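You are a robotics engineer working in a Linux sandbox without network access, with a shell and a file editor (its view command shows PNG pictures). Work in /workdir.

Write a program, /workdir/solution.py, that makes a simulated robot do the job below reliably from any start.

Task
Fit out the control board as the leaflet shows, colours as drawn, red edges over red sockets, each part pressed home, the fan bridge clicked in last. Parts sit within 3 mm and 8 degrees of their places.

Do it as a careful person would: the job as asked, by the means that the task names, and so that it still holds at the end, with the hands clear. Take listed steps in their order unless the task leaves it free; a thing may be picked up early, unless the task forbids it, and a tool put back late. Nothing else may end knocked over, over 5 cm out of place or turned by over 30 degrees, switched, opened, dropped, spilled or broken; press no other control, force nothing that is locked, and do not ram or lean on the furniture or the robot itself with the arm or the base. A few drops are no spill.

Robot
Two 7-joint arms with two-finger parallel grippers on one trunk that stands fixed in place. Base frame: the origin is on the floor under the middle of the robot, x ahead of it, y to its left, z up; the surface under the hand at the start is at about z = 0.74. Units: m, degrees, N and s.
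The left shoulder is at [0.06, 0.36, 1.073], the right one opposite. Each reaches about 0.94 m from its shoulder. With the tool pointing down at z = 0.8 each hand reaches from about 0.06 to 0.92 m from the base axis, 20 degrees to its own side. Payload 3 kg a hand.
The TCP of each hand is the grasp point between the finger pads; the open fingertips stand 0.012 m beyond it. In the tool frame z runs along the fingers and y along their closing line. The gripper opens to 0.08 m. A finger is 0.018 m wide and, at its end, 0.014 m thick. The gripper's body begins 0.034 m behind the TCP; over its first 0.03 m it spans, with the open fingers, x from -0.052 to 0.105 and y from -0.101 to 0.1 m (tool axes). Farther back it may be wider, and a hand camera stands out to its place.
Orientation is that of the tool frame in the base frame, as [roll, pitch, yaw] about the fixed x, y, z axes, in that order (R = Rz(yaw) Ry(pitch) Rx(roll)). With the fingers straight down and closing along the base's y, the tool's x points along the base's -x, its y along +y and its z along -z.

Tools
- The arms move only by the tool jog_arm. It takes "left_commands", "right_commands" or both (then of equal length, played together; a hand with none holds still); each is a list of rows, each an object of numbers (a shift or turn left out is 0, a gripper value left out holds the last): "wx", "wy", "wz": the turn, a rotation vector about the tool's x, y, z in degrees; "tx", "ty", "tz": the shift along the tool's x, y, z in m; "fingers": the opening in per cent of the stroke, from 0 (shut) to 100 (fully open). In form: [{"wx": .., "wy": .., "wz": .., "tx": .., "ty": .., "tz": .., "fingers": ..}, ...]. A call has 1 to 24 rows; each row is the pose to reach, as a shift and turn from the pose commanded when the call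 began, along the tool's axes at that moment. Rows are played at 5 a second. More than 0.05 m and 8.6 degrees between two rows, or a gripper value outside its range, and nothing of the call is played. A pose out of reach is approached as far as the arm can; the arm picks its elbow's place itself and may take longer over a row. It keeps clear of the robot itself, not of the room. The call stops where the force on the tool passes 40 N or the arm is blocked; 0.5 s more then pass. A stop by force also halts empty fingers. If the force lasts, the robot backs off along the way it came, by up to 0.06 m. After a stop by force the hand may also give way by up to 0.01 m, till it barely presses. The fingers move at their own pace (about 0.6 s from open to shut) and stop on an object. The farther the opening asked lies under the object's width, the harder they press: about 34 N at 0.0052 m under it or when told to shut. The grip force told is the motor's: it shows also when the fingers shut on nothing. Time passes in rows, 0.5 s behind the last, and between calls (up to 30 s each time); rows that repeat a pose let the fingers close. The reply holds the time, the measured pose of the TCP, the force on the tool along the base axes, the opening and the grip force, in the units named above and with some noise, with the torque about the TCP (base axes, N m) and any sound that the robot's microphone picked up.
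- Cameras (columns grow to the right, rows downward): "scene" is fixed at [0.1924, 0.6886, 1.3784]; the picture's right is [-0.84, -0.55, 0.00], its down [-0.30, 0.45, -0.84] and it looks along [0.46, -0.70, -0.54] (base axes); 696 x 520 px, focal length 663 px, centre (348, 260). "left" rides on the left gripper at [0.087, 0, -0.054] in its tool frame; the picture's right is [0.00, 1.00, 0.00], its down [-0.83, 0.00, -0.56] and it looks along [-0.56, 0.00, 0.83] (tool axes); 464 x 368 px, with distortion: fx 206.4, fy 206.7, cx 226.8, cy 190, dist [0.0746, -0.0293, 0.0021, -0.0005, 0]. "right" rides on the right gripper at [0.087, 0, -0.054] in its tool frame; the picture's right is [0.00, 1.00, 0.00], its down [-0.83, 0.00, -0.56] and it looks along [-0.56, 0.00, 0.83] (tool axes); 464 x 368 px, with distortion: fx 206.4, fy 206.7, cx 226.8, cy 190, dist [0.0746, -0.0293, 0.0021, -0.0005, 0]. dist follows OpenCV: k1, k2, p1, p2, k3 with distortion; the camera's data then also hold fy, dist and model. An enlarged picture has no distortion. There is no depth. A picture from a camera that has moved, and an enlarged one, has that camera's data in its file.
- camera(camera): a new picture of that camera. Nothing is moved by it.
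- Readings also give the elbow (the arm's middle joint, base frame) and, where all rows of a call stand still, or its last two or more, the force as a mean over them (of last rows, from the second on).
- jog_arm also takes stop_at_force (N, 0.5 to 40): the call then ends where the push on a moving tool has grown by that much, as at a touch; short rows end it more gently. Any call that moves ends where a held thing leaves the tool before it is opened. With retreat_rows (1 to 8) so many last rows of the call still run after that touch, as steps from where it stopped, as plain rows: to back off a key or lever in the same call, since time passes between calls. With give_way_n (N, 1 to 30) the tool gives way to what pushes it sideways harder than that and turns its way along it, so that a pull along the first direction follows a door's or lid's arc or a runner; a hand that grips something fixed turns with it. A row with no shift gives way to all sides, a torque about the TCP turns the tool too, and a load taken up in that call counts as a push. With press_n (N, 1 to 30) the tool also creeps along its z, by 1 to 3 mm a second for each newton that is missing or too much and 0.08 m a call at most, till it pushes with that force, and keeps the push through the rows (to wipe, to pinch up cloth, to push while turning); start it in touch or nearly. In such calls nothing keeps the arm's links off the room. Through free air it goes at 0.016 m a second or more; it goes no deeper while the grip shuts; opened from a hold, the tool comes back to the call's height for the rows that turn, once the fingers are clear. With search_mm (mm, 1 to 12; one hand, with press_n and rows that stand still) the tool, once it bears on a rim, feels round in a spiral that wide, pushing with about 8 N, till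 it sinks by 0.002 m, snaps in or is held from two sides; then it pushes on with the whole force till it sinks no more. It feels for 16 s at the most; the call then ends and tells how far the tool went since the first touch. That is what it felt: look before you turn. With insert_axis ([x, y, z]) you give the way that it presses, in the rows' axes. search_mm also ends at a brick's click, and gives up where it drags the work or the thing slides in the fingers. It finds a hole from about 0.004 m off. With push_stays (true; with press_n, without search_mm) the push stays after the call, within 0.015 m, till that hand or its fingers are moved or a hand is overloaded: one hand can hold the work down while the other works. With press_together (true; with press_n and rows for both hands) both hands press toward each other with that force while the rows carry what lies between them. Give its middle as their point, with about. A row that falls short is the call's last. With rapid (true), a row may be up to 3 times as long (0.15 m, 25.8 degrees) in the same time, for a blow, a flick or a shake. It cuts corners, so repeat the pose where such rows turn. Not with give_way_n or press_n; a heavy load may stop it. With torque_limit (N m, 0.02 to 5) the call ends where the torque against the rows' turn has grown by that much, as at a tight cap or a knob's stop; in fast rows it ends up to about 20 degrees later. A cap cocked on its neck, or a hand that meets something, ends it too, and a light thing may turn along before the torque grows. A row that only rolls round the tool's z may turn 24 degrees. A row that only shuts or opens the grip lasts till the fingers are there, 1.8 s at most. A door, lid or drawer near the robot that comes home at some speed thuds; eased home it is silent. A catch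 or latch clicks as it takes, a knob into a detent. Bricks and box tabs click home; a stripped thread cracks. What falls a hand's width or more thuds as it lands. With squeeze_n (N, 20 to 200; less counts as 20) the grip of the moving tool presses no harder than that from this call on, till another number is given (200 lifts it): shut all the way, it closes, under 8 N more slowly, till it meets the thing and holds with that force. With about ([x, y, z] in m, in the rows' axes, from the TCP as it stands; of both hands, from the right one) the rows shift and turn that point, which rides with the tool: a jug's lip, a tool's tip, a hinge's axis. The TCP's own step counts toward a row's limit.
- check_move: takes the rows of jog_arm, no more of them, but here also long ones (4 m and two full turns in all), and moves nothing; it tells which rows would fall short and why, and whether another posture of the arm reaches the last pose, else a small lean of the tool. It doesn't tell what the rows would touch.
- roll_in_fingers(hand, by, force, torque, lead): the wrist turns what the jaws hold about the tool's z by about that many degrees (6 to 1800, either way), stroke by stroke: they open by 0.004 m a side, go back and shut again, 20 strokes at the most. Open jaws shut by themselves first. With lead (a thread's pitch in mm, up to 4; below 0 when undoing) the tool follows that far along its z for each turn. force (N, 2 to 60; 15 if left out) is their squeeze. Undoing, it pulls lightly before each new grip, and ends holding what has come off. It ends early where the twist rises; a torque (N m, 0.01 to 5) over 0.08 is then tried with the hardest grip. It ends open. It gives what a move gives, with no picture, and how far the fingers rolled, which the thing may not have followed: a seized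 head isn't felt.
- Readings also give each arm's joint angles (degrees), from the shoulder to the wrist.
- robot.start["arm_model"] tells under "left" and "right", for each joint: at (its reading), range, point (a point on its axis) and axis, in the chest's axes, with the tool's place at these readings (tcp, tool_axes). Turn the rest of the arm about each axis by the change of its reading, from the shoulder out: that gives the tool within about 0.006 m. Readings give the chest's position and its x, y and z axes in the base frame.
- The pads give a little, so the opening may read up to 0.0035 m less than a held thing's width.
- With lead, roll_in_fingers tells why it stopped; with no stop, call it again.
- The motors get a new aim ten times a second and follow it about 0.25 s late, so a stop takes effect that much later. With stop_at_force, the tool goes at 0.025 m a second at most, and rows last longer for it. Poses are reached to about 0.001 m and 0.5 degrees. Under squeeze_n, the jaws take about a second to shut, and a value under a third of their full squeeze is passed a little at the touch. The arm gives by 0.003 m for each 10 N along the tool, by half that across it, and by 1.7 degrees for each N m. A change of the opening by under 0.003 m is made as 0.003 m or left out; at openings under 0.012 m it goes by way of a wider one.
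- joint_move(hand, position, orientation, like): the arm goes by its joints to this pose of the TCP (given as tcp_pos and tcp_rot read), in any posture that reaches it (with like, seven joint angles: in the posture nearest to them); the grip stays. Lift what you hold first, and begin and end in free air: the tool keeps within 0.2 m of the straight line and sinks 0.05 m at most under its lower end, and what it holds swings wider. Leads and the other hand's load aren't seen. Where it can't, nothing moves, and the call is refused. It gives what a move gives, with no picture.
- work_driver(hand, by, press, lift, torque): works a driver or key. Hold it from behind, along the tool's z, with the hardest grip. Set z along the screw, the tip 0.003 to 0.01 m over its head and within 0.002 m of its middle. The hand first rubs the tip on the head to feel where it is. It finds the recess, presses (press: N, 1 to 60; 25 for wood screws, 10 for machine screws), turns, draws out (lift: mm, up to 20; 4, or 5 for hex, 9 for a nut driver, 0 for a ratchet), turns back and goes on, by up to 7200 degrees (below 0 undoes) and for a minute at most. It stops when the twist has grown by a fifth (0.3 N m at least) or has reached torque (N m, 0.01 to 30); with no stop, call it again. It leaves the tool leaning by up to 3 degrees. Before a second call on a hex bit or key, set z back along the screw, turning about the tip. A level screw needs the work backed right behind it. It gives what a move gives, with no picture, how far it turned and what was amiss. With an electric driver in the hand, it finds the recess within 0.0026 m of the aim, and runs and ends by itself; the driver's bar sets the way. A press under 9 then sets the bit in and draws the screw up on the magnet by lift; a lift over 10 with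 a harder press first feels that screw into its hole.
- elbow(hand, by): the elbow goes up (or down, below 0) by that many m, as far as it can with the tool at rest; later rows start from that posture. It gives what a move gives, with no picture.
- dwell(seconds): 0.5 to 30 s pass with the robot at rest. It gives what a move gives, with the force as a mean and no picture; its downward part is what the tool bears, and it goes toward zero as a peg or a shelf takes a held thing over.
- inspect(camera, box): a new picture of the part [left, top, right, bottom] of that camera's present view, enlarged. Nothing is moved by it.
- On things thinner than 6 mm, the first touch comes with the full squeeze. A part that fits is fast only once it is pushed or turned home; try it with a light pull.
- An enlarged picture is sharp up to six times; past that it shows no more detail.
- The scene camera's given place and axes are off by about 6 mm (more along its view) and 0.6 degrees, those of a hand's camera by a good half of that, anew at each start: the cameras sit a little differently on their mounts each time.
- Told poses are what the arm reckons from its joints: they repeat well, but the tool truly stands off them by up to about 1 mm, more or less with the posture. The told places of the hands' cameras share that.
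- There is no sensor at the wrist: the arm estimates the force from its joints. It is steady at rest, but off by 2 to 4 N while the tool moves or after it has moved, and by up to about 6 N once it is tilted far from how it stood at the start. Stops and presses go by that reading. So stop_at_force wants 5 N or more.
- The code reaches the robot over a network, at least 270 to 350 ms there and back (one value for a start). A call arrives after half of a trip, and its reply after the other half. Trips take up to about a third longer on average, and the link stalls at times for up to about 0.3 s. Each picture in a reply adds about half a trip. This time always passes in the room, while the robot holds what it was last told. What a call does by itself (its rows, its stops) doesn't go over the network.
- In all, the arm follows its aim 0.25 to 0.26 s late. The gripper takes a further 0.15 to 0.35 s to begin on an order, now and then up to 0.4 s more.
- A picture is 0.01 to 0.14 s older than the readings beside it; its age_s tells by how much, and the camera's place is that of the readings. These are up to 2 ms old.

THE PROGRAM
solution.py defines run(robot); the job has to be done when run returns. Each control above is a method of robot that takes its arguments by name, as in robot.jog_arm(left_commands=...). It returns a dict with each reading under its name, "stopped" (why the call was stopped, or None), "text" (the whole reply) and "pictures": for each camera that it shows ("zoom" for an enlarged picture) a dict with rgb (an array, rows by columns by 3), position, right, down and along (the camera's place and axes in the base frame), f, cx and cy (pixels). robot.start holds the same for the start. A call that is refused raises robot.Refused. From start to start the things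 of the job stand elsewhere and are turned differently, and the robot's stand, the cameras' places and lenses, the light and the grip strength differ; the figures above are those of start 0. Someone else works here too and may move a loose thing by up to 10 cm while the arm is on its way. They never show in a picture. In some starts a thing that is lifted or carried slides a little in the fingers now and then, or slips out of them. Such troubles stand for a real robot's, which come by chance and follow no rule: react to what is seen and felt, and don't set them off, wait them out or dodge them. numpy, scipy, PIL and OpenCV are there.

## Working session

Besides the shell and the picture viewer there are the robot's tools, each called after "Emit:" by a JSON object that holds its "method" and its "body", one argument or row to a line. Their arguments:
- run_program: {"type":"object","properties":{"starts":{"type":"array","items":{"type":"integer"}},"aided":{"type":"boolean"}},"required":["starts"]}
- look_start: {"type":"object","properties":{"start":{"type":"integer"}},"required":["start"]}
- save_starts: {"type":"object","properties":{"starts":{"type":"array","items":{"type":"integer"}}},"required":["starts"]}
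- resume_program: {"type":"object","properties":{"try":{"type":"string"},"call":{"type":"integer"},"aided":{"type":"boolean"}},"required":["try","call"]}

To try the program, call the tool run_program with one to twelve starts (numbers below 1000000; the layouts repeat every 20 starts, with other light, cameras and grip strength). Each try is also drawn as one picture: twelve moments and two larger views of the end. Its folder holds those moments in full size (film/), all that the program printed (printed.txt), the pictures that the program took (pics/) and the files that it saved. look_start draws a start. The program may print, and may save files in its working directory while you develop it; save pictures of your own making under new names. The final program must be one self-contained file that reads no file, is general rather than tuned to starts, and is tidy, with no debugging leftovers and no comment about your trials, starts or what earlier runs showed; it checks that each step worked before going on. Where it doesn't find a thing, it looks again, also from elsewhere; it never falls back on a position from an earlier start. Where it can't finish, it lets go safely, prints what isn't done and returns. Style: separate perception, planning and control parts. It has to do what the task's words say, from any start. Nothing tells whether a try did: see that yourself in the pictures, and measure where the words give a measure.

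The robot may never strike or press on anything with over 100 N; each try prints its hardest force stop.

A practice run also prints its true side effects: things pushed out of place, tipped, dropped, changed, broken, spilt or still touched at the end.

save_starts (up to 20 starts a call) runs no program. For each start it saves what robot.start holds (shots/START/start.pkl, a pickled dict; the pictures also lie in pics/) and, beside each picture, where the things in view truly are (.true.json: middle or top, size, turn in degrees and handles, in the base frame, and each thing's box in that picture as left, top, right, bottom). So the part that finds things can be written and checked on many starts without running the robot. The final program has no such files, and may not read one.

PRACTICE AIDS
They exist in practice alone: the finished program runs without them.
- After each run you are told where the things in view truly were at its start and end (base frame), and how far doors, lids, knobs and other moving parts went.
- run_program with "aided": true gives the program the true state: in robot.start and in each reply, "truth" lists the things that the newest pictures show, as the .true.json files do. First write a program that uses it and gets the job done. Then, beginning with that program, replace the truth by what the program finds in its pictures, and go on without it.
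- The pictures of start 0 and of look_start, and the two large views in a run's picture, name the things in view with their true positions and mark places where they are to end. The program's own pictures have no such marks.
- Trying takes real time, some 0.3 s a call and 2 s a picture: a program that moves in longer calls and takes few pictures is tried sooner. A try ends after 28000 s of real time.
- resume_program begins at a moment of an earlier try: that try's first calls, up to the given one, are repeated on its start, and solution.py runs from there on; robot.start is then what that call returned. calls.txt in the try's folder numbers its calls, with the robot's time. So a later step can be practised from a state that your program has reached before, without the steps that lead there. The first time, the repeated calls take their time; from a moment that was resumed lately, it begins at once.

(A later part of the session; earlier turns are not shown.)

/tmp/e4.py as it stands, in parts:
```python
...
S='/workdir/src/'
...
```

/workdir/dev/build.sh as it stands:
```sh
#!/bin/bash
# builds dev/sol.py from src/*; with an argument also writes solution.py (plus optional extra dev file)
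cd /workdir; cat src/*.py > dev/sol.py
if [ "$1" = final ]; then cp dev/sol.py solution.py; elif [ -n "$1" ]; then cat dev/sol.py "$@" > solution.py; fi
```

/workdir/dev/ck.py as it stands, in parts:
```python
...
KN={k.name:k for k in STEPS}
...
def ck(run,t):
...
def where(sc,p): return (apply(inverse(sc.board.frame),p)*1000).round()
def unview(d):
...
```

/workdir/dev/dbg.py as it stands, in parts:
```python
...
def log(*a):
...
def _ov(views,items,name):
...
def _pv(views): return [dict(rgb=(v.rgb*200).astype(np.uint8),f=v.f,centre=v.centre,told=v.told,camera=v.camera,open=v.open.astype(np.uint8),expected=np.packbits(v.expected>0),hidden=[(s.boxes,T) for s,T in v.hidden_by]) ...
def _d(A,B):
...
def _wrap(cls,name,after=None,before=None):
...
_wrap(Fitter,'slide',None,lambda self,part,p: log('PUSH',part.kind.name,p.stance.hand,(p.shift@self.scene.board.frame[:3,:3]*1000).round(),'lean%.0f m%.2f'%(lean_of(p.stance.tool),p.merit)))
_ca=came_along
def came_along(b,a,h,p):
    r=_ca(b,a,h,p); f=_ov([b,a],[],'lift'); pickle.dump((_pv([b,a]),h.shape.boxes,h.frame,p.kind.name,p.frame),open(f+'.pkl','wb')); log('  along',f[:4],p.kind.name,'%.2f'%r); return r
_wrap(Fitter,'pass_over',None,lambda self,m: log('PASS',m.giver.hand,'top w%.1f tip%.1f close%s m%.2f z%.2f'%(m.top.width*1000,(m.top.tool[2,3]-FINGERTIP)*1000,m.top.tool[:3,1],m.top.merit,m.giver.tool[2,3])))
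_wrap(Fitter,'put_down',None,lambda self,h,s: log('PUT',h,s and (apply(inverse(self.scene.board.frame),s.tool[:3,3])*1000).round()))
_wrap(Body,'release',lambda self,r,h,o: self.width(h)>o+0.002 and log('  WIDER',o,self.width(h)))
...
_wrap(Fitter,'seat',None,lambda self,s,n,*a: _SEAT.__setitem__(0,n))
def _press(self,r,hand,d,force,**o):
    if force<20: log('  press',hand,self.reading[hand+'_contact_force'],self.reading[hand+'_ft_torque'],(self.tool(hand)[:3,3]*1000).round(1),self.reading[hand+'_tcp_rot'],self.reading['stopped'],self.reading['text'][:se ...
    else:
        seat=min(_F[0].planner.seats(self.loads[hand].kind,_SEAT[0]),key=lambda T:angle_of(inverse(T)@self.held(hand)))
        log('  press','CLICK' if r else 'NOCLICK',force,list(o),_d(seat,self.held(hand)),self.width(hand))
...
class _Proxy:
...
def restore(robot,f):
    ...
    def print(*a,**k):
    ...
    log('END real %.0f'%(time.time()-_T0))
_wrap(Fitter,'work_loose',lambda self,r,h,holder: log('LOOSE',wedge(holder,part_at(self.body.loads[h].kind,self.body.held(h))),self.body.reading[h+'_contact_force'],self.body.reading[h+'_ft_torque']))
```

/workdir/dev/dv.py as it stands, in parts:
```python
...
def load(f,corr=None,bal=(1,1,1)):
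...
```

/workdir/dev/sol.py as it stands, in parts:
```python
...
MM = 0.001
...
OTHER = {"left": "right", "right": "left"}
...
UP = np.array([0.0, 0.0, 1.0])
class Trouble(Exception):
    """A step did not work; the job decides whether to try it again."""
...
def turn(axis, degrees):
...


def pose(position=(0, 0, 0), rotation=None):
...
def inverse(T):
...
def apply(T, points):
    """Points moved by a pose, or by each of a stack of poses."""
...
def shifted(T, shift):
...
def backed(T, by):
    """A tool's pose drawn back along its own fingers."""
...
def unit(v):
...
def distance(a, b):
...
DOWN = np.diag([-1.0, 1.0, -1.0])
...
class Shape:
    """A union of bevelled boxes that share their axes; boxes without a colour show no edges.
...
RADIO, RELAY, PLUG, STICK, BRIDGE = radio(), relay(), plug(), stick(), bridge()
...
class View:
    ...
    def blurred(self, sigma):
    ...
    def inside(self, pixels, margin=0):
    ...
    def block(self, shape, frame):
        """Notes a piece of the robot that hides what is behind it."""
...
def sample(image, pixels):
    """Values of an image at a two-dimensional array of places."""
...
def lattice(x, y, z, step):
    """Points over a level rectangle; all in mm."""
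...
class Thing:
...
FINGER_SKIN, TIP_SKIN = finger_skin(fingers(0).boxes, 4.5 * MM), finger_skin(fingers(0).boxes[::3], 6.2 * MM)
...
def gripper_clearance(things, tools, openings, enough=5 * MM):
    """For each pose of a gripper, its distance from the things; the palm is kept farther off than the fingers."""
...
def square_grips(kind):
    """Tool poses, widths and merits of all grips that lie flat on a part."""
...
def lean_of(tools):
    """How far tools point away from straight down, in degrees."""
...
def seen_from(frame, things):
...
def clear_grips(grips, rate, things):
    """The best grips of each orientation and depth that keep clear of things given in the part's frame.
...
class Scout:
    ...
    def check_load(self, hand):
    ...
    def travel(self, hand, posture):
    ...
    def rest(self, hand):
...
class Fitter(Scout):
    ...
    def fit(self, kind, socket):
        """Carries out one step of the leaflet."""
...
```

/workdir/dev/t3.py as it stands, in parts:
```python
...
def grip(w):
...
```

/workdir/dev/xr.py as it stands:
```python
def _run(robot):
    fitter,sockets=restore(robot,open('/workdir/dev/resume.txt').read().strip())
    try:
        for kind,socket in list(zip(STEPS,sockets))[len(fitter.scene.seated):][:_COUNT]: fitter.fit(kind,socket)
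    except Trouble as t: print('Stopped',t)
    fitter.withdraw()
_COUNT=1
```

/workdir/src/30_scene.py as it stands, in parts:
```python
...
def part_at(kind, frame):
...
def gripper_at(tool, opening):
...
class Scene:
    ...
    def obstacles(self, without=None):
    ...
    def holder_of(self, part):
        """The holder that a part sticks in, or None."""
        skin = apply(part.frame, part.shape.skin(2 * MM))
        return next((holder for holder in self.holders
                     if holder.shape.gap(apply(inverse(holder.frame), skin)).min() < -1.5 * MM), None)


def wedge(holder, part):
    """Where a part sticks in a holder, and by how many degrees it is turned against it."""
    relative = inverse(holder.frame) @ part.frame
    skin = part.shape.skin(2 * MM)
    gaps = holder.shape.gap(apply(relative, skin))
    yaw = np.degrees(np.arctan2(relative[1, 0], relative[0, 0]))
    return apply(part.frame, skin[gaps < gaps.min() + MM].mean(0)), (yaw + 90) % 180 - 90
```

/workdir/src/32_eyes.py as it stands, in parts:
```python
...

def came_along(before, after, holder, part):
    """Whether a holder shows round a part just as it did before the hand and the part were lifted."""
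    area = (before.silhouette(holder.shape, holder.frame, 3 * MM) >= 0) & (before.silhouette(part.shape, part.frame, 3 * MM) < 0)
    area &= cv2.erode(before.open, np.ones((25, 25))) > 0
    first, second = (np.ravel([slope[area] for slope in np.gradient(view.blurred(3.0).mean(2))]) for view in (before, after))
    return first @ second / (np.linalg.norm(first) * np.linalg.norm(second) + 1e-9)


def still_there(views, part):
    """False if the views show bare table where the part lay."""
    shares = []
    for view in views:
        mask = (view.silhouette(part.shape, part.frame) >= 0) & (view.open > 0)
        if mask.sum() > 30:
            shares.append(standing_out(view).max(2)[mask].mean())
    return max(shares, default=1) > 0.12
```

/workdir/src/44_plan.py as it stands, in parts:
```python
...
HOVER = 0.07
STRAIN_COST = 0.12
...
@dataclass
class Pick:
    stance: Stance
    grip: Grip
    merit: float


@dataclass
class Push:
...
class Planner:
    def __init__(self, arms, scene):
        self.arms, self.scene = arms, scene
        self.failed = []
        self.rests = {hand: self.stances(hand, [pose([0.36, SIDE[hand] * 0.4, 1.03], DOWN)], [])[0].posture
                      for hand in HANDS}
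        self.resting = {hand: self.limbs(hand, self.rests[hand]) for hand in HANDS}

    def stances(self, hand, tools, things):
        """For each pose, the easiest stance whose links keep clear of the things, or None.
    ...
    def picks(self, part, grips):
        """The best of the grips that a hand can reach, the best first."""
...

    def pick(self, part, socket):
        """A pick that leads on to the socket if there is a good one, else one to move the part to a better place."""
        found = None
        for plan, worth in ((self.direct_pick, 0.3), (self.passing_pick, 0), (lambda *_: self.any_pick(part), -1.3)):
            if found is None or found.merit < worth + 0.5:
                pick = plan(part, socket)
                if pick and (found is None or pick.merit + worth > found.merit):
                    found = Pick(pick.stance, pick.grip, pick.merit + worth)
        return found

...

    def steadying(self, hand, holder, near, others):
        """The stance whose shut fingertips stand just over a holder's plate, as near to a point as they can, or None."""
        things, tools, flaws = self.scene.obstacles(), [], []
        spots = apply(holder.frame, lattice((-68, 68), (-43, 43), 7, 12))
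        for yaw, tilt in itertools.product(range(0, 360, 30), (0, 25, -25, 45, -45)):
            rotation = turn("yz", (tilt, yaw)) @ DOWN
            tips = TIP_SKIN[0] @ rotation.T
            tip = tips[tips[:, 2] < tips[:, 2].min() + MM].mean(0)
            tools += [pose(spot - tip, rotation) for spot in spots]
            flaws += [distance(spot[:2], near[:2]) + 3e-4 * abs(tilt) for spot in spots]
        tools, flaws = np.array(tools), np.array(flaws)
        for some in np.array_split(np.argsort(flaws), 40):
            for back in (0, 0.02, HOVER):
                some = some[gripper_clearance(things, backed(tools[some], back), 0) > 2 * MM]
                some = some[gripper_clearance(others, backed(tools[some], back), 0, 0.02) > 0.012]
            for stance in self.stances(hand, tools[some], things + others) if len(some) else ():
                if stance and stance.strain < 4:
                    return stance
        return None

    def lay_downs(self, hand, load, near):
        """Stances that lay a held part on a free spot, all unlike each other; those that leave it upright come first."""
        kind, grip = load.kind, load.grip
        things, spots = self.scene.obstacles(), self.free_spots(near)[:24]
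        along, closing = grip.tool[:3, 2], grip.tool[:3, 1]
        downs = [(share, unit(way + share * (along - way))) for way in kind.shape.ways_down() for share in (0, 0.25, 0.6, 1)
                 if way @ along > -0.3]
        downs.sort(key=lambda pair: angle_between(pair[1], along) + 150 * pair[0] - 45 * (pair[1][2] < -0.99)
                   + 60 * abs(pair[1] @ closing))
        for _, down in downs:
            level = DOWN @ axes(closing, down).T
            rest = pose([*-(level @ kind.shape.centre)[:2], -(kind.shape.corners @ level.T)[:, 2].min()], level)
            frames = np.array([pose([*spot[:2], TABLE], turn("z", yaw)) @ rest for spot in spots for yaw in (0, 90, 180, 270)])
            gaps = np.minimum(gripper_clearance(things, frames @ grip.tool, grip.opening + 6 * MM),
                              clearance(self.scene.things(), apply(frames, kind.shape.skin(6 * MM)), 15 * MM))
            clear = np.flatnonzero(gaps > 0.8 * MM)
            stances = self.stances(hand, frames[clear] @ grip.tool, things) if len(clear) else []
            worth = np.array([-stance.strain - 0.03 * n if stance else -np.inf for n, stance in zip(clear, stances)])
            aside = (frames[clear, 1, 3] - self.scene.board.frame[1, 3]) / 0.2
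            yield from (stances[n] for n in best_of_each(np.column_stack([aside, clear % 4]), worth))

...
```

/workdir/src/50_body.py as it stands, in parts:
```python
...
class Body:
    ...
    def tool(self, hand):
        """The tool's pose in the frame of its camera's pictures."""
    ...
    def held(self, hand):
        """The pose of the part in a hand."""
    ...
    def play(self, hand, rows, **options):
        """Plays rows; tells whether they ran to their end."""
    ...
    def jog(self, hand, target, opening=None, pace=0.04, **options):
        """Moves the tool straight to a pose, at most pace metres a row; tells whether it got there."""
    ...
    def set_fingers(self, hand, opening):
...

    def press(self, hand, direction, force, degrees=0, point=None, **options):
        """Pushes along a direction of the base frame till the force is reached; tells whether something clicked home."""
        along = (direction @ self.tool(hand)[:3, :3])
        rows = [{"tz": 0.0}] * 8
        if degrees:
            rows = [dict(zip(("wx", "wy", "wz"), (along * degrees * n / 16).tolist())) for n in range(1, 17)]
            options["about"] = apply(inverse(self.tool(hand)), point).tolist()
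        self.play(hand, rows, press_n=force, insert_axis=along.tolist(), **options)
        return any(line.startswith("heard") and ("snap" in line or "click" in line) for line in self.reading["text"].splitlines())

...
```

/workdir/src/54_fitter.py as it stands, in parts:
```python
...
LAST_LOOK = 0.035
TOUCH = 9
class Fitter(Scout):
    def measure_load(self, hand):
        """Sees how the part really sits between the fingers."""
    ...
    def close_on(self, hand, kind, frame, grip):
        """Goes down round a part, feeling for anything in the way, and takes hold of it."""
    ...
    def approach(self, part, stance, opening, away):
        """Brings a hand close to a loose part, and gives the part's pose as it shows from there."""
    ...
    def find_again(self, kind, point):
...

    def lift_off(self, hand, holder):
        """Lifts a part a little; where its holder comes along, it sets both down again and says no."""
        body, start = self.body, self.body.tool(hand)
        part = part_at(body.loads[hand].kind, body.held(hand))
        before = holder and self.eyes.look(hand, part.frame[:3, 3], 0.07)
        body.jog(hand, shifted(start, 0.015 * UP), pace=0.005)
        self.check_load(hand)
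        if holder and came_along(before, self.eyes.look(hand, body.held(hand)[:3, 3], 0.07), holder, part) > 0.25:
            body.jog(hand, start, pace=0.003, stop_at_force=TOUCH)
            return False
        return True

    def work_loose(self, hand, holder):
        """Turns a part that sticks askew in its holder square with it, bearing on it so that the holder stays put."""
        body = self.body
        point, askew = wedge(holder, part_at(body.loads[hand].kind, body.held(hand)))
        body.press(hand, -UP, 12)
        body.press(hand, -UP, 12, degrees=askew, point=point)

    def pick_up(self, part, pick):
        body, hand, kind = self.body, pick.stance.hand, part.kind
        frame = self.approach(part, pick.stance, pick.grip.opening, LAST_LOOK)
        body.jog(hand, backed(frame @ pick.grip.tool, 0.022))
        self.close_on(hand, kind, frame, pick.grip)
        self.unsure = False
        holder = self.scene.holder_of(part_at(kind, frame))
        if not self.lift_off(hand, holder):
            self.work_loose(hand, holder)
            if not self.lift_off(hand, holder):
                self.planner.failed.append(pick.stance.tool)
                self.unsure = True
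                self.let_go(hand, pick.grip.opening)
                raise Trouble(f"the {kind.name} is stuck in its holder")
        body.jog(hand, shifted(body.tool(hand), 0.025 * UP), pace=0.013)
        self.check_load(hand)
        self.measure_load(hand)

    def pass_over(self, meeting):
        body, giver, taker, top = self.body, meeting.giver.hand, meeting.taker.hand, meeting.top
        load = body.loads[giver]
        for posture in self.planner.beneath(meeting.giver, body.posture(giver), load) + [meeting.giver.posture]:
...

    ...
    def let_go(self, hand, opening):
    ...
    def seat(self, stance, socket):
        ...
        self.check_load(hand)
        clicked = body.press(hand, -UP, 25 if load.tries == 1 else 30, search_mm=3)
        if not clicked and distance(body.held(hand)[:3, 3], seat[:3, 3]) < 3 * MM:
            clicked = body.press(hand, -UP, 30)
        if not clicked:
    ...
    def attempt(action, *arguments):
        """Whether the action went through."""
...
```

```bash
cd /workdir; cat > /tmp/e2.py <<'E'
import sys; sys.path.insert(0,'/tmp'); from sub import *
f='src/32_eyes.py'
cut(f,"def came_along(","def still_there(",'''def rise_of(holder, before, after):
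    """How far a holder has risen between two views: the lift that makes its plate look most alike in both."""
    def contrast(view, points):
        pixels = view.pixels(points)
        clear = sample(cv2.erode(view.open, np.ones((25, 25))), pixels) * view.inside(pixels)
        return sample((view.blurred(2) - view.blurred(7)).mean(2), pixels), clear > 0.99

    def likeness(lift):
        second, clear = contrast(after, plate + lift * UP)
        return unit(first[clear & shown]) @ unit(second[clear & shown])

    plate = apply(holder.frame, lattice((-84, 84), (-59, 59), 4, 1))[None]
    first, shown = contrast(before, plate)
    return max(np.arange(-3, 19) * MM, key=likeness)


''')
E
python /tmp/e2.py; dev/build.sh; cd dev; cat > t39.py <<'E'
from ck import *
for f in sorted(glob.glob('../runs/02[123]*/o*_lift.pkl')):
    vs,boxes,hf,kn,pf=pickle.load(open(f,'rb')); b,a=[unview(v) for v in vs]; k=KN[kn]
    b.block(k.shape,pf); a.block(k.shape,a.camera@inverse(b.camera)@pf)
    print(f[8:],kn,'%.0f of %.0f'%(rise_of(Thing(Shape(boxes),hf),b,a)*1000,(a.camera-b.camera)[2,3]*1000))
E
OMP_NUM_THREADS=1 python t39.py | column -c 200
```

```text
bash: column: command not found
Exception ignored on flushing sys.stdout:
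BrokenPipeError: [Errno 32] Broken pipe
```

```bash
cd /workdir/dev; OMP_NUM_THREADS=1 python t39.py | sed 's/_lift.pkl//; s/_start/-/' | paste - - -
```

```text
021-26/o078 yellow fuse 0 of 15	021-26/o084 red fuse -1 of 15	021-26/o090 firmware stick -1 of 15
021-30/o056 relay -2 of 15	021-30/o082 yellow fuse -1 of 15	021-30/o088 red fuse -1 of 15
021-30/o094 firmware stick -1 of 15	021-33/o078 yellow fuse -1 of 15	021-33/o084 red fuse -1 of 15
021-33/o090 firmware stick -1 of 15	021-34/o081 red fuse -1 of 15	021-34/o087 firmware stick -1 of 15
021-36/o085 yellow fuse -1 of 15	021-36/o091 red fuse -1 of 15	021-36/o097 firmware stick -3 of 15
021-37/o061 relay 0 of 14	021-37/o101 yellow fuse 0 of 15	021-37/o107 red fuse -1 of 14
021-37/o113 firmware stick -1 of 14	021-38/o079 yellow fuse 0 of 15	021-38/o085 red fuse -1 of 16
021-38/o091 firmware stick -1 of 15	021-39/o077 yellow fuse 0 of 15	021-39/o083 red fuse -2 of 15
021-39/o089 firmware stick -2 of 15	021-40/o060 relay 14 of 15	021-41/o097 yellow fuse -1 of 14
021-41/o103 red fuse 0 of 15	021-41/o109 firmware stick -1 of 15	021-44/o080 yellow fuse -1 of 14
021-44/o086 red fuse -1 of 15	021-44/o092 firmware stick -2 of 15	021-51/o080 yellow fuse 0 of 16
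021-51/o091 firmware stick -1 of 14	022-40/o002 relay 13 of 15	023-40/o002 relay 14 of 15
023-40/o003 relay 3 of 8	023-40/o007 relay 11 of 15	
```

```bash
cd /workdir; cat > /tmp/e3.py <<'E'
import sys; sys.path.insert(0,'/tmp'); from sub import *
f='src/32_eyes.py'
sub(f,'''def rise_of(holder, before, after):
    """How far a holder has risen between two views: the lift that makes its plate look most alike in both."""''','''def came_along(holder, before, after):
    """Whether a holder's plate looks more alike in two views if it is taken to have risen between them."""''')
sub(f,"    return max(np.arange(-3, 19) * MM, key=likeness)\n","    return max(map(likeness, np.arange(5, 19) * MM)) > max(map(likeness, np.arange(-3, 3) * MM)) + 0.15\n")
f='src/30_scene.py'
s=open(f).read(); open(f,'w').write(s[:s.index('\n\ndef wedge(')])
sub(f,'"""The holder that a part sticks in, or None."""','"""The holder that a part touches, or None."""')
sub(f,".min() < -1.5 * MM), None)",".min() < MM), None)")
f='src/50_body.py'
cut(f,"    def press(self","        return any(",'''    def press(self, hand, force, **options):
        """Pushes straight down till the force is reached; tells whether something clicked home."""
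        down = (-UP @ self.tool(hand)[:3, :3]).tolist()
        self.play(hand, [{"tz": 0.0}] * 8, press_n=force, insert_axis=down, **options)
''')
f='src/44_plan.py'
sub(f,'''class Pick:
    stance: Stance
    grip: Grip
    merit: float
''','''class Pick:
    """How to take a part, with the stance of the other hand where that has to hold the holder down."""
    stance: Stance
    grip: Grip
    merit: float
    helper: Stance = None
''')
sub(f,"        self.failed = []\n","        self.failed, self.stuck = [], []\n")
sub(f,'''        found = None
        for plan, worth in''','''        found, holder = None, self.scene.holder_of(part)
        if holder and any(distance(part.middle, place) < 0.012 for place in self.stuck):
            return self.steadied_pick(part, holder)
        for plan, worth in''')
cut(f,"    def steadying(self","    def lay_downs(",'')
sub(f,"    def pick(self, part, socket):",'''    def steadyings(self, part, holder):
        """Poses of the shut fingers just over a holder's plate, the best first.

        Each comes with the share of its push that keeps the holder from tipping when the part is pulled.
        """
        half, pulled = holder.shape.high[:2], apply(inverse(holder.frame), part.middle)[:2]
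        spots = lattice((-72, 72), (-47, 47), 7, 10)
        shares = np.min([(half + side * spots[:, :2]) / np.maximum(half + side * pulled, MM) for side in (-1, 1)], (0, 2))
        spots, shares = apply(holder.frame, spots[shares > 0.3]), shares[shares > 0.3]
        tools = []
        for yaw, tilt in itertools.product(range(0, 360, 30), (0, 20, -20, 32, -32, 42, -42)):
            rotation = turn("yz", (tilt, yaw)) @ DOWN
            tips = TIP_SKIN[0] @ rotation.T
            tools += [pose(spot, rotation) for spot in spots - tips[tips[:, 2] < tips[:, 2].min() + MM].mean(0)]
        tools, shares = np.array(tools), np.resize(shares, len(tools))
        clear = np.argsort(-shares)
        for back in (0, 0.015):
            clear = clear[gripper_clearance(self.scene.obstacles(), backed(tools[clear], back), 0) > 2 * MM]
        return tools[clear], shares[clear]

    def steadied_pick(self, part, holder):
        """The best pick during which the other hand can hold the part's holder down close by, or None."""
        things, (tools, shares), found = self.scene.obstacles(), self.steadyings(part, holder), []
        grips = clear_grips(square_grips(part.kind), lambda poses: np.where(lean_of(part.frame @ poses) < 50, 0, -np.inf),
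                            seen_from(part.frame, self.scene.obstacles(part)))
        for pick in self.picks(part, grips):
            stance, width = pick.stance, pick.grip.width
            limbs = self.limbs(stance.hand, stance.posture, width) + gripper_at(shifted(stance.tool, 0.02 * UP), width)
            clear = np.flatnonzero(pick.merit + 3 * shares > max([other.merit for other in found], default=0))
            for back in (0, 0.02, 0.045, HOVER):
                clear = clear[gripper_clearance(limbs, backed(tools[clear], back), 0, 0.01) > 7 * MM]
            helpers = self.stances(OTHER[stance.hand], tools[clear[:60]], things + limbs) if len(clear) else []
            found += [Pick(stance, pick.grip, pick.merit + 3 * shares[n] - STRAIN_COST * helper.strain, helper)
                      for n, helper in zip(clear, helpers) if helper]
        return max(found, key=lambda pick: pick.merit, default=None)

    def pick(self, part, socket):''')
f='src/54_fitter.py'
cut(f,"    def lift_off(self","    def pass_over(",'''    def lift_off(self, hand, holder):
        """Lifts a part a little; where it is stuck in its holder, sets it down again and says no."""
        body, start = self.body, self.body.tool(hand)

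        def look():
            view = self.eyes.look(hand, body.held(hand)[:3, 3], 0.07)
            view.block(body.loads[hand].kind.shape, body.held(hand))
            return view

        before = holder and look()
        lifted = body.jog(hand, shifted(start, 0.018 * UP), pace=0.004)
        self.check_load(hand)
        if holder and (not lifted or came_along(holder, before, look())):
            body.jog(hand, start, pace=0.003, stop_at_force=TOUCH)
            return False
        return True

    def pull_out(self, hand, holder, helper):
        """Lifts a part while the other hand holds its holder down; tells whether it came free."""
        body, other = self.body, helper.hand
        body.set_fingers(other, 0)
        if not self.attempt(self.travel, other, helper.hover):
            return False
        try:
            body.jog(other, backed(helper.tool, 0.015))
            body.jog(other, helper.tool, stop_at_force=TOUCH)
            body.press(other, 30, push_stays=True)
            return self.lift_off(hand, holder)
        finally:
            body.jog(other, backed(body.tool(other), HOVER), pace=0.01)
            self.rest(other)

    def pick_up(self, part, pick):
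        body, hand, kind = self.body, pick.stance.hand, part.kind
        frame = self.approach(part, pick.stance, pick.grip.opening, LAST_LOOK)
        body.jog(hand, backed(frame @ pick.grip.tool, 0.022))
        self.close_on(hand, kind, frame, pick.grip)
        self.unsure, holder = False, self.scene.holder_of(part_at(kind, frame))
        if not (self.pull_out(hand, holder, pick.helper) if pick.helper else self.lift_off(hand, holder)):
            self.planner.stuck.append(part.middle)
            self.planner.failed.append(pick.stance.tool)
            self.let_go(hand, pick.grip.opening)
            self.find_again(kind, part.middle)
            raise Trouble(f"the {kind.name} is stuck in its holder")
        body.jog(hand, shifted(body.tool(hand), 0.022 * UP), pace=0.012)
        self.check_load(hand)
        self.measure_load(hand)

''')
sub(f,"body.press(hand, -UP, 25 if","body.press(hand, 25 if")
sub(f,"body.press(hand, -UP, 30)","body.press(hand, 30)")
f='dev/dbg.py'
cut(f,"_ca=came_along","_wrap(Fitter,'pass_over'",'''_ca=came_along
def came_along(h,b,a):
    r=_ca(h,b,a); f=_ov([b,a],[],'lift'); pickle.dump((_pv([b,a]),h.shape.boxes,h.frame),open(f+'.pkl','wb')); log('  along',f[:4],r); return r
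_wrap(Fitter,'pull_out',lambda self,r,*a: log('PULLED',r),lambda self,hand,holder,r: log('STEADY',r.hand,'%.0f mm lean %.0f st %.1f'%(distance(r.tool[:2,3],self.body.held(hand)[:2,3])*1000,lean_of(r.tool),r.strain)))
''')
sub(f,"def _press(self,r,hand,d,force,**o):\n    if force<20:","def _press(self,r,hand,force,**o):\n    if not self.loads[hand]:")
s=open(f).read(); open(f,'w').write(s[:s.index("_wrap(Fitter,'work_loose'")])
E
python /tmp/e3.py; dev/build.sh; cd dev; cat > t38.py <<'E'
from ck import *
import time
pl,sc,loads,d=ck('021_start40',777.7)
part=[p for p in sc.loose if p.kind is RELAY][0]; h=sc.holder_of(part)
t=time.time(); T,S=pl.steadyings(part,h); print(len(T),S[:3],time.time()-t)
p=pl.steadied_pick(part,h); print(time.time()-t)
print(p.merit,p.stance.hand,lean_of(p.stance.tool),p.stance.tool,p.grip.merit,p.grip.width,p.stance.strain); print(p.helper.tool,lean_of(p.helper.tool),p.helper.strain,apply(inverse(h.frame),p.helper.tool[:3,3]))
E
OMP_NUM_THREADS=1 python t38.py
```

```text
1135 [0.84 0.84 0.76] 5.0066237449646
23.679437398910522
2.2072260604793232 right 44.75681543251556 [[ 0.47  0.76  0.46  0.7 ]
 [ 0.53 -0.66  0.53  0.12]
 [ 0.7  -0.   -0.71  0.77]
 [ 0.    0.    0.    1.  ]] 0.9904831385717432 0.01595 0.8249972253031245
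[[-0.37 -0.87 -0.33  0.69]
 [-0.64  0.5  -0.58  0.19]
 [ 0.67  0.   -0.74  0.76]
 [ 0.    0.    0.    1.  ]] 42.0 0.31800942985070874 [-0.03  0.03  0.02]
```

```bash
cd /workdir; dev/build.sh dev/dbg.py dev/xr.py
```

```text
(no output)
```

Emit:
{"method": "resume_program", "body": {
  "try": "021_start40",
  "call": 342,
  "aided": true
}}

```text
start 40: the program ran to its end; ended at 1501 s after 295 calls; force stops 3, the hardest at 42 N; side effects: none; picture: runs/024_start40/film.png
truly, at the start (base frame, m): stepper driver middle [0.811, 0.308, 0.749], turned 140.0 degrees; terminal plug middle [0.711, 0.244, 0.751], turned 55.0 degrees; relay middle [0.71, 0.125, 0.762], turned -131.0 degrees; stepper driver middle [0.508, 0.162, 0.749], turned -142.0 degrees; terminal plug middle [0.538, -0.042, 0.747], turned -77.0 degrees; stepper driver middle [0.587, 0.024, 0.749], turned -85.0 degrees; blade fuse middle [0.57, -0.216, 0.756], turned -86.0 degrees; stepper driver middle [0.738, -0.17, 0.752], turned -94.0 degrees; firmware stick middle [0.578, -0.319, 0.766], turned -86.0 degrees; radio module middle [0.674, -0.393, 0.75], turned -67.0 degrees; blade fuse middle [0.63, -0.263, 0.756], turned -86.0 degrees; fan bridge middle [0.808, -0.375, 0.763], turned -89.0 degrees; parts holder middle [0.602, -0.266, 0.748], turned -86.0 degrees; parts holder middle [0.665, 0.167, 0.746], turned -88.0 degrees
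truly, at the end (base frame, m): stepper driver middle [0.725, -0.066, 0.771], turned -90.0 degrees; terminal plug middle [0.748, 0.311, 0.748], turned -58.0 degrees; relay middle [0.679, 0.136, 0.769], turned -1.0 degrees; stepper driver middle [0.725, -0.002, 0.771], turned -89.0 degrees; terminal plug middle [0.538, -0.042, 0.747], turned -77.0 degrees; stepper driver middle [0.725, -0.034, 0.771], turned -90.0 degrees; blade fuse middle [0.57, -0.216, 0.756], turned -86.0 degrees; stepper driver middle [0.725, -0.098, 0.771], turned -90.0 degrees; firmware stick middle [0.578, -0.319, 0.766], turned -86.0 degrees; radio module middle [0.681, -0.09, 0.769], turned -90.0 degrees; blade fuse middle [0.63, -0.263, 0.756], turned -86.0 degrees; fan bridge middle [0.808, -0.375, 0.763], turned -89.0 degrees; parts holder middle [0.602, -0.266, 0.748], turned -86.0 degrees
Trouble: the relay is stuck in its holder.
Trouble: the relay is stuck in its holder.
Trouble: the relay is stuck in its holder.
Trouble: the relay is stuck in its holder.
Trouble: the relay is stuck in its holder.
Trouble: the relay did not click home.
Trouble: the relay did not click home.
Trouble: the relay did not click home.
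Trouble: the relay did not click home.
Trouble: the relay slipped out of the fingers.
Trouble: the relay did not click home.
Trouble: the relay did not click home.
Trouble: the relay did not click home.
Trouble: the relay did not click home.
Stopped the relay could not be fitted
```

```bash
cd /workdir; head -64 runs/024_start40/log.txt | cut -c1-250; cd runs/024_start40; python ../../dev/tile.py /workdir/v/a.png 2 0.5 $(ls o*_lift.jpg | head -8)
```

```text
 781.5 PICK relay left w21.9 lean0 own0 m1.24 at [ 0.   0.  24.4] close [1. 0. 0.]
 791.3   conf OK o001 s0.95 c0.97 [-0.2  0.  -0.1] [ 0.1  0.  -0.1] T err [-1.2 -1.   0.1] tilt 0/0
 796.3    shut left 0.021
 796.3   closed left 0.021 36.7 [0.6, 0.0, 0.1]
 798.6   along o002 True
 812.2   identify o003_id relay [-174.   25.   22.] T err [-0.5 -1.3  0.3] tilt 0/1
 812.2 PRINT Trouble: the relay is stuck in its holder.
 812.2 PICK relay right w15.9 lean30 own30 m2.22 at [-5.   0.  16.6] close [ 0. -1.  0.]
 842.6   conf OK o004 s0.83 c0.86 [0.4 1.  0.1] [-0.3 -0.2 -0.1] T err [-1.1 -0.3  0.4] tilt 0/0
 847.9    shut right 0.0154
 847.9   closed right 0.0154 37.5 [-2.1, -0.8, 2.4]
 847.9 STEADY left 69 mm lean 42 st 0.3
 849.6    shut left 0.0
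 859.7   press left [-17.2, 3.7, 30.0] [-0.13, 0.19, 0.42] [710.  193.  758.4] [-180.0, -42.5, -120.1] None 
 862.0    play right {} ['stops so far: 1, the hardest at 41 N', 'stopped in row 5 (left hand): the force on the tool passed its limit at 41 N (the readings are from after the stop)'] [-0.5, 1.0, 1.5]
 862.0    jog short right [-8.2 -0.7 13.6] [ 0.1 -0.1 -0. ]
 863.0    play right {'stop_at_force': 9} ['stops so far: 1, the hardest at 41 N'] [-2.9, 1.3, 2.1]
 865.2    play left {} ['stops so far: 1, the hardest at 41 N'] [-1.7, 1.5, 0.2]
 870.1 PULLED False
 871.8    play right {} ['stops so far: 1, the hardest at 41 N'] [-1.4, -0.1, 0.7]
 873.6    play right {} ['stops so far: 1, the hardest at 41 N'] [0.9, -0.7, 0.8]
 885.0    play left {} ['stops so far: 1, the hardest at 41 N'] [-1.0, 0.4, 0.2]
 888.2   identify o005_id relay [-173.   25.   22.] T err [-1.1 -0.7 -0.1] tilt 0/0
 888.2 PRINT Trouble: the relay is stuck in its holder.
 888.2 PICK relay right w15.9 lean30 own30 m1.62 at [-6.5  0.  19.2] close [ 0. -1.  0.]
 920.1    play right {} ['stops so far: 1, the hardest at 41 N'] [-1.2, 0.4, 2.1]
 920.1   conf OK o006 s0.84 c0.83 [0.4 1.1 0.2] [-0.2 -0.2 -0.1] T err [-1.7  0.3  0.2] tilt 0/0
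 922.1    play right {} ['stops so far: 1, the hardest at 41 N'] [-1.5, 1.0, -0.3]
 923.8    play right {'stop_at_force': 9} ['stops so far: 1, the hardest at 41 N'] [-0.2, 0.1, 3.2]
 925.4    play right {} ['stops so far: 1, the hardest at 41 N'] [-0.4, -0.2, 2.5]
 925.4    shut right 0.0154
 925.4   closed right 0.0154 37.7 [-0.4, -0.2, 2.5]
 925.4 STEADY left 69 mm lean 42 st 0.3
 927.2    play left {} ['stops so far: 1, the hardest at 41 N'] [-1.9, 0.1, 0.1]
 927.2    shut left 0.0
 933.4    play left {} ['stops so far: 1, the hardest at 41 N'] [0.2, 1.4, -1.7]
 934.8    play left {'stop_at_force': 9} ['stops so far: 1, the hardest at 41 N'] [0.2, -0.4, 0.2]
 937.2   press left [-16.1, 2.6, 32.0] [0.04, 0.2, 0.1] [710.  193.5 758.3] [180.0, -42.5, -119.8] None 
 939.5    play right {} ['stops so far: 1, the hardest at 41 N'] [5.5, 5.7, -19.3]
 939.5    jog short right [-5.3 -0.4  9.8] [ 0.  -0.7  0.1]
 940.9    play right {'stop_at_force': 9} ['stops so far: 1, the hardest at 41 N'] [4.3, 1.2, -11.1]
 943.1    play left {} ['stops so far: 1, the hardest at 41 N'] [-1.1, 1.0, -2.1]
 943.1    jog short left [-8.6  1.5 10.2] [-0.2 -0.2 -0.4]
 948.0 PULLED False
 949.6    play right {} ['stops so far: 1, the hardest at 41 N'] [-0.6, 0.3, 0.8]
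 951.5    play right {} ['stops so far: 1, the hardest at 41 N'] [-0.9, 1.2, -0.1]
 963.2    play left {} ['stops so far: 1, the hardest at 41 N'] [-1.0, -1.0, 1.4]
 966.4   identify o007_id relay [-172.   27.   23.] T err [-1.1 -0.7  0.1] tilt 3/3
 966.4 PRINT Trouble: the relay is stuck in its holder.
 966.4 PICK relay right w15.9 lean30 own30 m1.00 at [ 4.2  0.  15.3] close [0. 1. 0.]
 998.0    play right {} ['stops so far: 1, the hardest at 41 N'] [-0.6, -0.9, 1.1]
 998.0   conf OK o008 s0.85 c0.89 [-0.6 -1.   0. ] [ 0.3  0.3 -0.1] T err [-1.5  0.4  0.1] tilt 3/3
1000.3    play right {} ['stops so far: 1, the hardest at 41 N'] [-1.1, 0.5, 1.8]
1002.0    play right {'stop_at_force': 9} ['stops so far: 1, the hardest at 41 N'] [-0.6, -0.1, 1.5]
1003.6    play right {} ['stops so far: 1, the hardest at 41 N'] [-1.1, -0.6, 1.0]
1003.6    shut right 0.0154
1003.6   closed right 0.0154 37.2 [-1.1, -0.6, 1.0]
1003.6 STEADY left 70 mm lean 42 st 0.3
1005.4    play left {} ['stops so far: 1, the hardest at 41 N'] [-0.5, 3.0, 0.0]
1005.4    shut left 0.0
1011.6    play left {} ['stops so far: 1, the hardest at 41 N'] [0.0, 0.0, 0.0]
1013.0    play left {'stop_at_force': 9} ['stops so far: 1, the hardest at 41 N'] [1.2, 0.6, -0.5]
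1015.4   press left [-13.8, 3.2, 31.5] [-0.11, 0.38, -0.12] [710.  194.5 758.2] [179.9, -42.4, -120.1] None 
1017.7    play right {} ['stops so far: 2, the hardest at 41 N', 'stopped in row 5 (left hand): the force on the tool passed its limit at 40 N (the readings are from after the stop)'] [-2.3, 0.3, -1.4]
```

View /workdir/v/a.png

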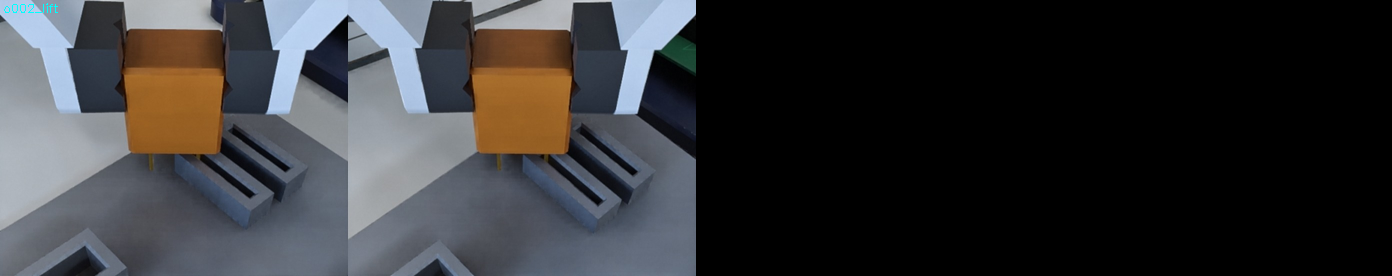

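```bash
cd /workdir; ls runs/024_start40/st_08*; grep -n " 81[12]\.[0-9] s" runs/024_start40/calls.txt; cat > dev/x40.py <<'E'
def _pull(self,hand,holder,helper):
    body,other=self.body,helper.hand
    body.set_fingers(other,0); self.travel(other,helper.hover)
    body.jog(other,backed(helper.tool,0.015)); body.jog(other,helper.tool,stop_at_force=TOUCH)
    body.press(other,20,push_stays=True)
    start=body.tool(hand); P=body.held(hand)
    def state(w):
        log(w,_d(P,body.held(hand)),'F',body.reading[hand+'_contact_force'],body.reading[hand+'_ft_torque'],'w',body.width(hand),'helper',body.reading[other+'_contact_force'],(body.tool(other)[:3,3]*1000).round(1),body.reading['stopped'])
    state('start')
    for k in range(10):
        T=body.tool(hand); R=T[:3,:3]; H=body.held(hand)
        axis=H[:3,0]@R; up=UP@R
        f=-body.reading[hand+'_contact_force'][2]
        lift=np.clip((12-f)*0.0004,0,0.004)
        rows=[]
        for n,a in enumerate([4,8,8,0,-8,-8,0,8,8,0,-8,-8,0,8,8,0,-8,-8,0,8,8,4,0,0]):
            rows.append(dict(zip(('tx','ty','tz','wx','wy','wz'),np.r_[up*lift*min(1,(n+1)/6),axis*a].tolist())))
        body.play(hand,rows,about=apply(inverse(T),apply(H,[0,0,-0.005])).tolist())
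        state('rock %d lift %.1f'%(k,lift*1000))
        _ov([self.eyes.look(hand,body.held(hand)[:3,3],0.06),self.eyes.look(other,body.held(hand)[:3,3],0.06)],[],'rock')
        if body.held(hand)[2,3]-P[2,3]>0.016 or body.reading['stopped']: break
    raise SystemExit
Fitter.pull_out=_pull
def _run(robot):
    fitter,sockets=restore(robot,'024_start40/st_0812.2.pkl')
    fitter.planner.stuck=[p.middle for p in fitter.scene.loose if p.kind is RELAY]
    try: fitter.fit(RELAY,sockets[5])
    except SystemExit: pass
E
dev/build.sh dev/dbg.py dev/x40.py
```

```text
runs/024_start40/st_0812.2.pkl
runs/024_start40/st_0888.2.pkl
360:360 812.2 s joint_move
361:361 812.5 s inspect
```

Emit:
{"method": "resume_program", "body": {
  "try": "024_start40",
  "call": 361,
  "aided": true
}}

```text
start 40: the program ran to its end; ended at 907 s after 36 calls; force stops 0; side effects: cb holder left is still touched; cb relay is still touched; picture: runs/025_start40/film.png
truly, at the start (base frame, m): stepper driver middle [0.811, 0.308, 0.749], turned 140.0 degrees; terminal plug middle [0.711, 0.244, 0.751], turned 55.0 degrees; relay middle [0.71, 0.125, 0.762], turned -131.0 degrees; stepper driver middle [0.508, 0.162, 0.749], turned -142.0 degrees; terminal plug middle [0.538, -0.042, 0.747], turned -77.0 degrees; stepper driver middle [0.587, 0.024, 0.749], turned -85.0 degrees; blade fuse middle [0.57, -0.216, 0.756], turned -86.0 degrees; stepper driver middle [0.738, -0.17, 0.752], turned -94.0 degrees; firmware stick middle [0.578, -0.319, 0.766], turned -86.0 degrees; radio module middle [0.674, -0.393, 0.75], turned -67.0 degrees; blade fuse middle [0.63, -0.263, 0.756], turned -86.0 degrees; fan bridge middle [0.808, -0.375, 0.763], turned -89.0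 degrees; parts holder middle [0.602, -0.266, 0.748], turned -86.0 degrees; parts holder middle [0.665, 0.167, 0.746], turned -88.0 degrees
truly, at the end (base frame, m): stepper driver middle [0.725, -0.066, 0.771], turned -90.0 degrees; terminal plug middle [0.711, 0.243, 0.751], turned 54.0 degrees; relay middle [0.712, 0.123, 0.779], turned -131.0 degrees; stepper driver middle [0.725, -0.002, 0.771], turned -90.0 degrees; terminal plug middle [0.538, -0.042, 0.747], turned -77.0 degrees; stepper driver middle [0.725, -0.034, 0.771], turned -90.0 degrees; blade fuse middle [0.57, -0.216, 0.756], turned -86.0 degrees; stepper driver middle [0.725, -0.098, 0.771], turned -90.0 degrees; firmware stick middle [0.578, -0.319, 0.766], turned -86.0 degrees; radio module middle [0.681, -0.09, 0.769], turned -90.0 degrees; parts holder middle [0.666, 0.166, 0.746], turned -88.0 degrees; leaflet middle [0.889, -0.022, 0.873], turned -95.0 degrees; parts holder middle [0.602, -0.266, 0.748], turned -86.0 degrees; folded teal t-shirt middle [0.694, 0.638, 0.769], turned -89.0 degrees; folded teal t-shirt middle [0.701, 0.641, 0.749], turned -91.0 degrees
```

```bash
cd /workdir; cut -c1-260 runs/025_start40/log.txt; cd runs/025_start40; python ../../dev/tile.py /workdir/v/a.png 2 0.5 $(ls o*_rock.jpg | sed -n '1p;2p;3p;5p;7p;10p')
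```

```text
 815.3 PICK relay right w15.9 lean30 own30 m2.22 at [-5.   0.  16.6] close [ 0. -1.  0.]
 843.1   conf OK o001 s0.81 c0.96 [ 1.2 -2.2 -0.5] [2.  0.  0.1] T err [-1.  -0.  -0.2] tilt 5/2
 848.7    shut right 0.0157
 848.7   closed right 0.0157 37.3 [-2.2, 0.0, 0.5]
 850.9    shut left 0.0
 860.8   press left [-10.4, 3.0, 20.3] [-0.09, 0.42, 0.18] [710.  193.2 758.5] [-179.9, -42.3, -119.9] None 
 860.8 start [0. 0. 0.] [ 0.  0. -0.] F [-0.2, 1.9, 1.2] [-0.13, -0.01, -0.15] w 0.0154 helper [-10.4, 3.0, 20.3] [710.  193.2 758.5] None
 866.4 rock 0 lift 4.0 [ 0.4 -0.3  2. ] [ 0.4  0.2 -0. ] F [0.9, -3.0, -9.0] [-0.06, -0.09, -0.12] w 0.0154 helper [-6.7, 1.1, 21.1] [710.7 193.4 759. ] None
 873.0 rock 1 lift 1.2 [1.  0.1 3.6] [0.2 0.  0. ] F [0.5, -2.9, -8.8] [0.0, -0.02, 0.01] w 0.0154 helper [-5.0, -0.5, 19.0] [710.  192.6 758.7] None
 879.6 rock 2 lift 1.3 [0.9 0.1 5.6] [ 0.1 -0.1 -0.1] F [-0.5, -2.6, -9.2] [0.08, -0.08, -0.19] w 0.0154 helper [-6.3, 2.9, 19.7] [710.  193.2 759.1] None
 886.2 rock 3 lift 1.1 [0.7 0.3 5.9] [ 0.1  0.  -0.5] F [-1.8, -2.5, -6.9] [-0.04, -0.07, -0.28] w 0.0154 helper [-3.5, 3.0, 19.5] [710.1 193.1 758.7] None
 892.8 rock 4 lift 2.0 [ 0.2  1.1 10.3] [ 0.2  0.  -0.1] F [-1.9, 0.4, 0.7] [-0.06, 0.01, -0.13] w 0.0154 helper [-3.1, 3.3, 20.0] [710.1 193.  758.4] None
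 899.4 rock 5 lift 4.0 [ 0.1  0.7 15.1] [ 0.2 -0.   0. ] F [-2.0, 0.2, 0.7] [-0.04, -0.17, -0.17] w 0.0154 helper [-2.8, 3.2, 19.9] [710.1 193.  758.4] None
 906.1 rock 6 lift 4.0 [ 0.1  1.1 18.6] [ 0.3 -0.2 -0. ] F [-2.3, 0.3, -1.1] [0.04, -0.13, -0.2] w 0.0154 helper [-3.0, 3.1, 19.8] [710.1 193.  758.4] None
 906.1 END real 98
```

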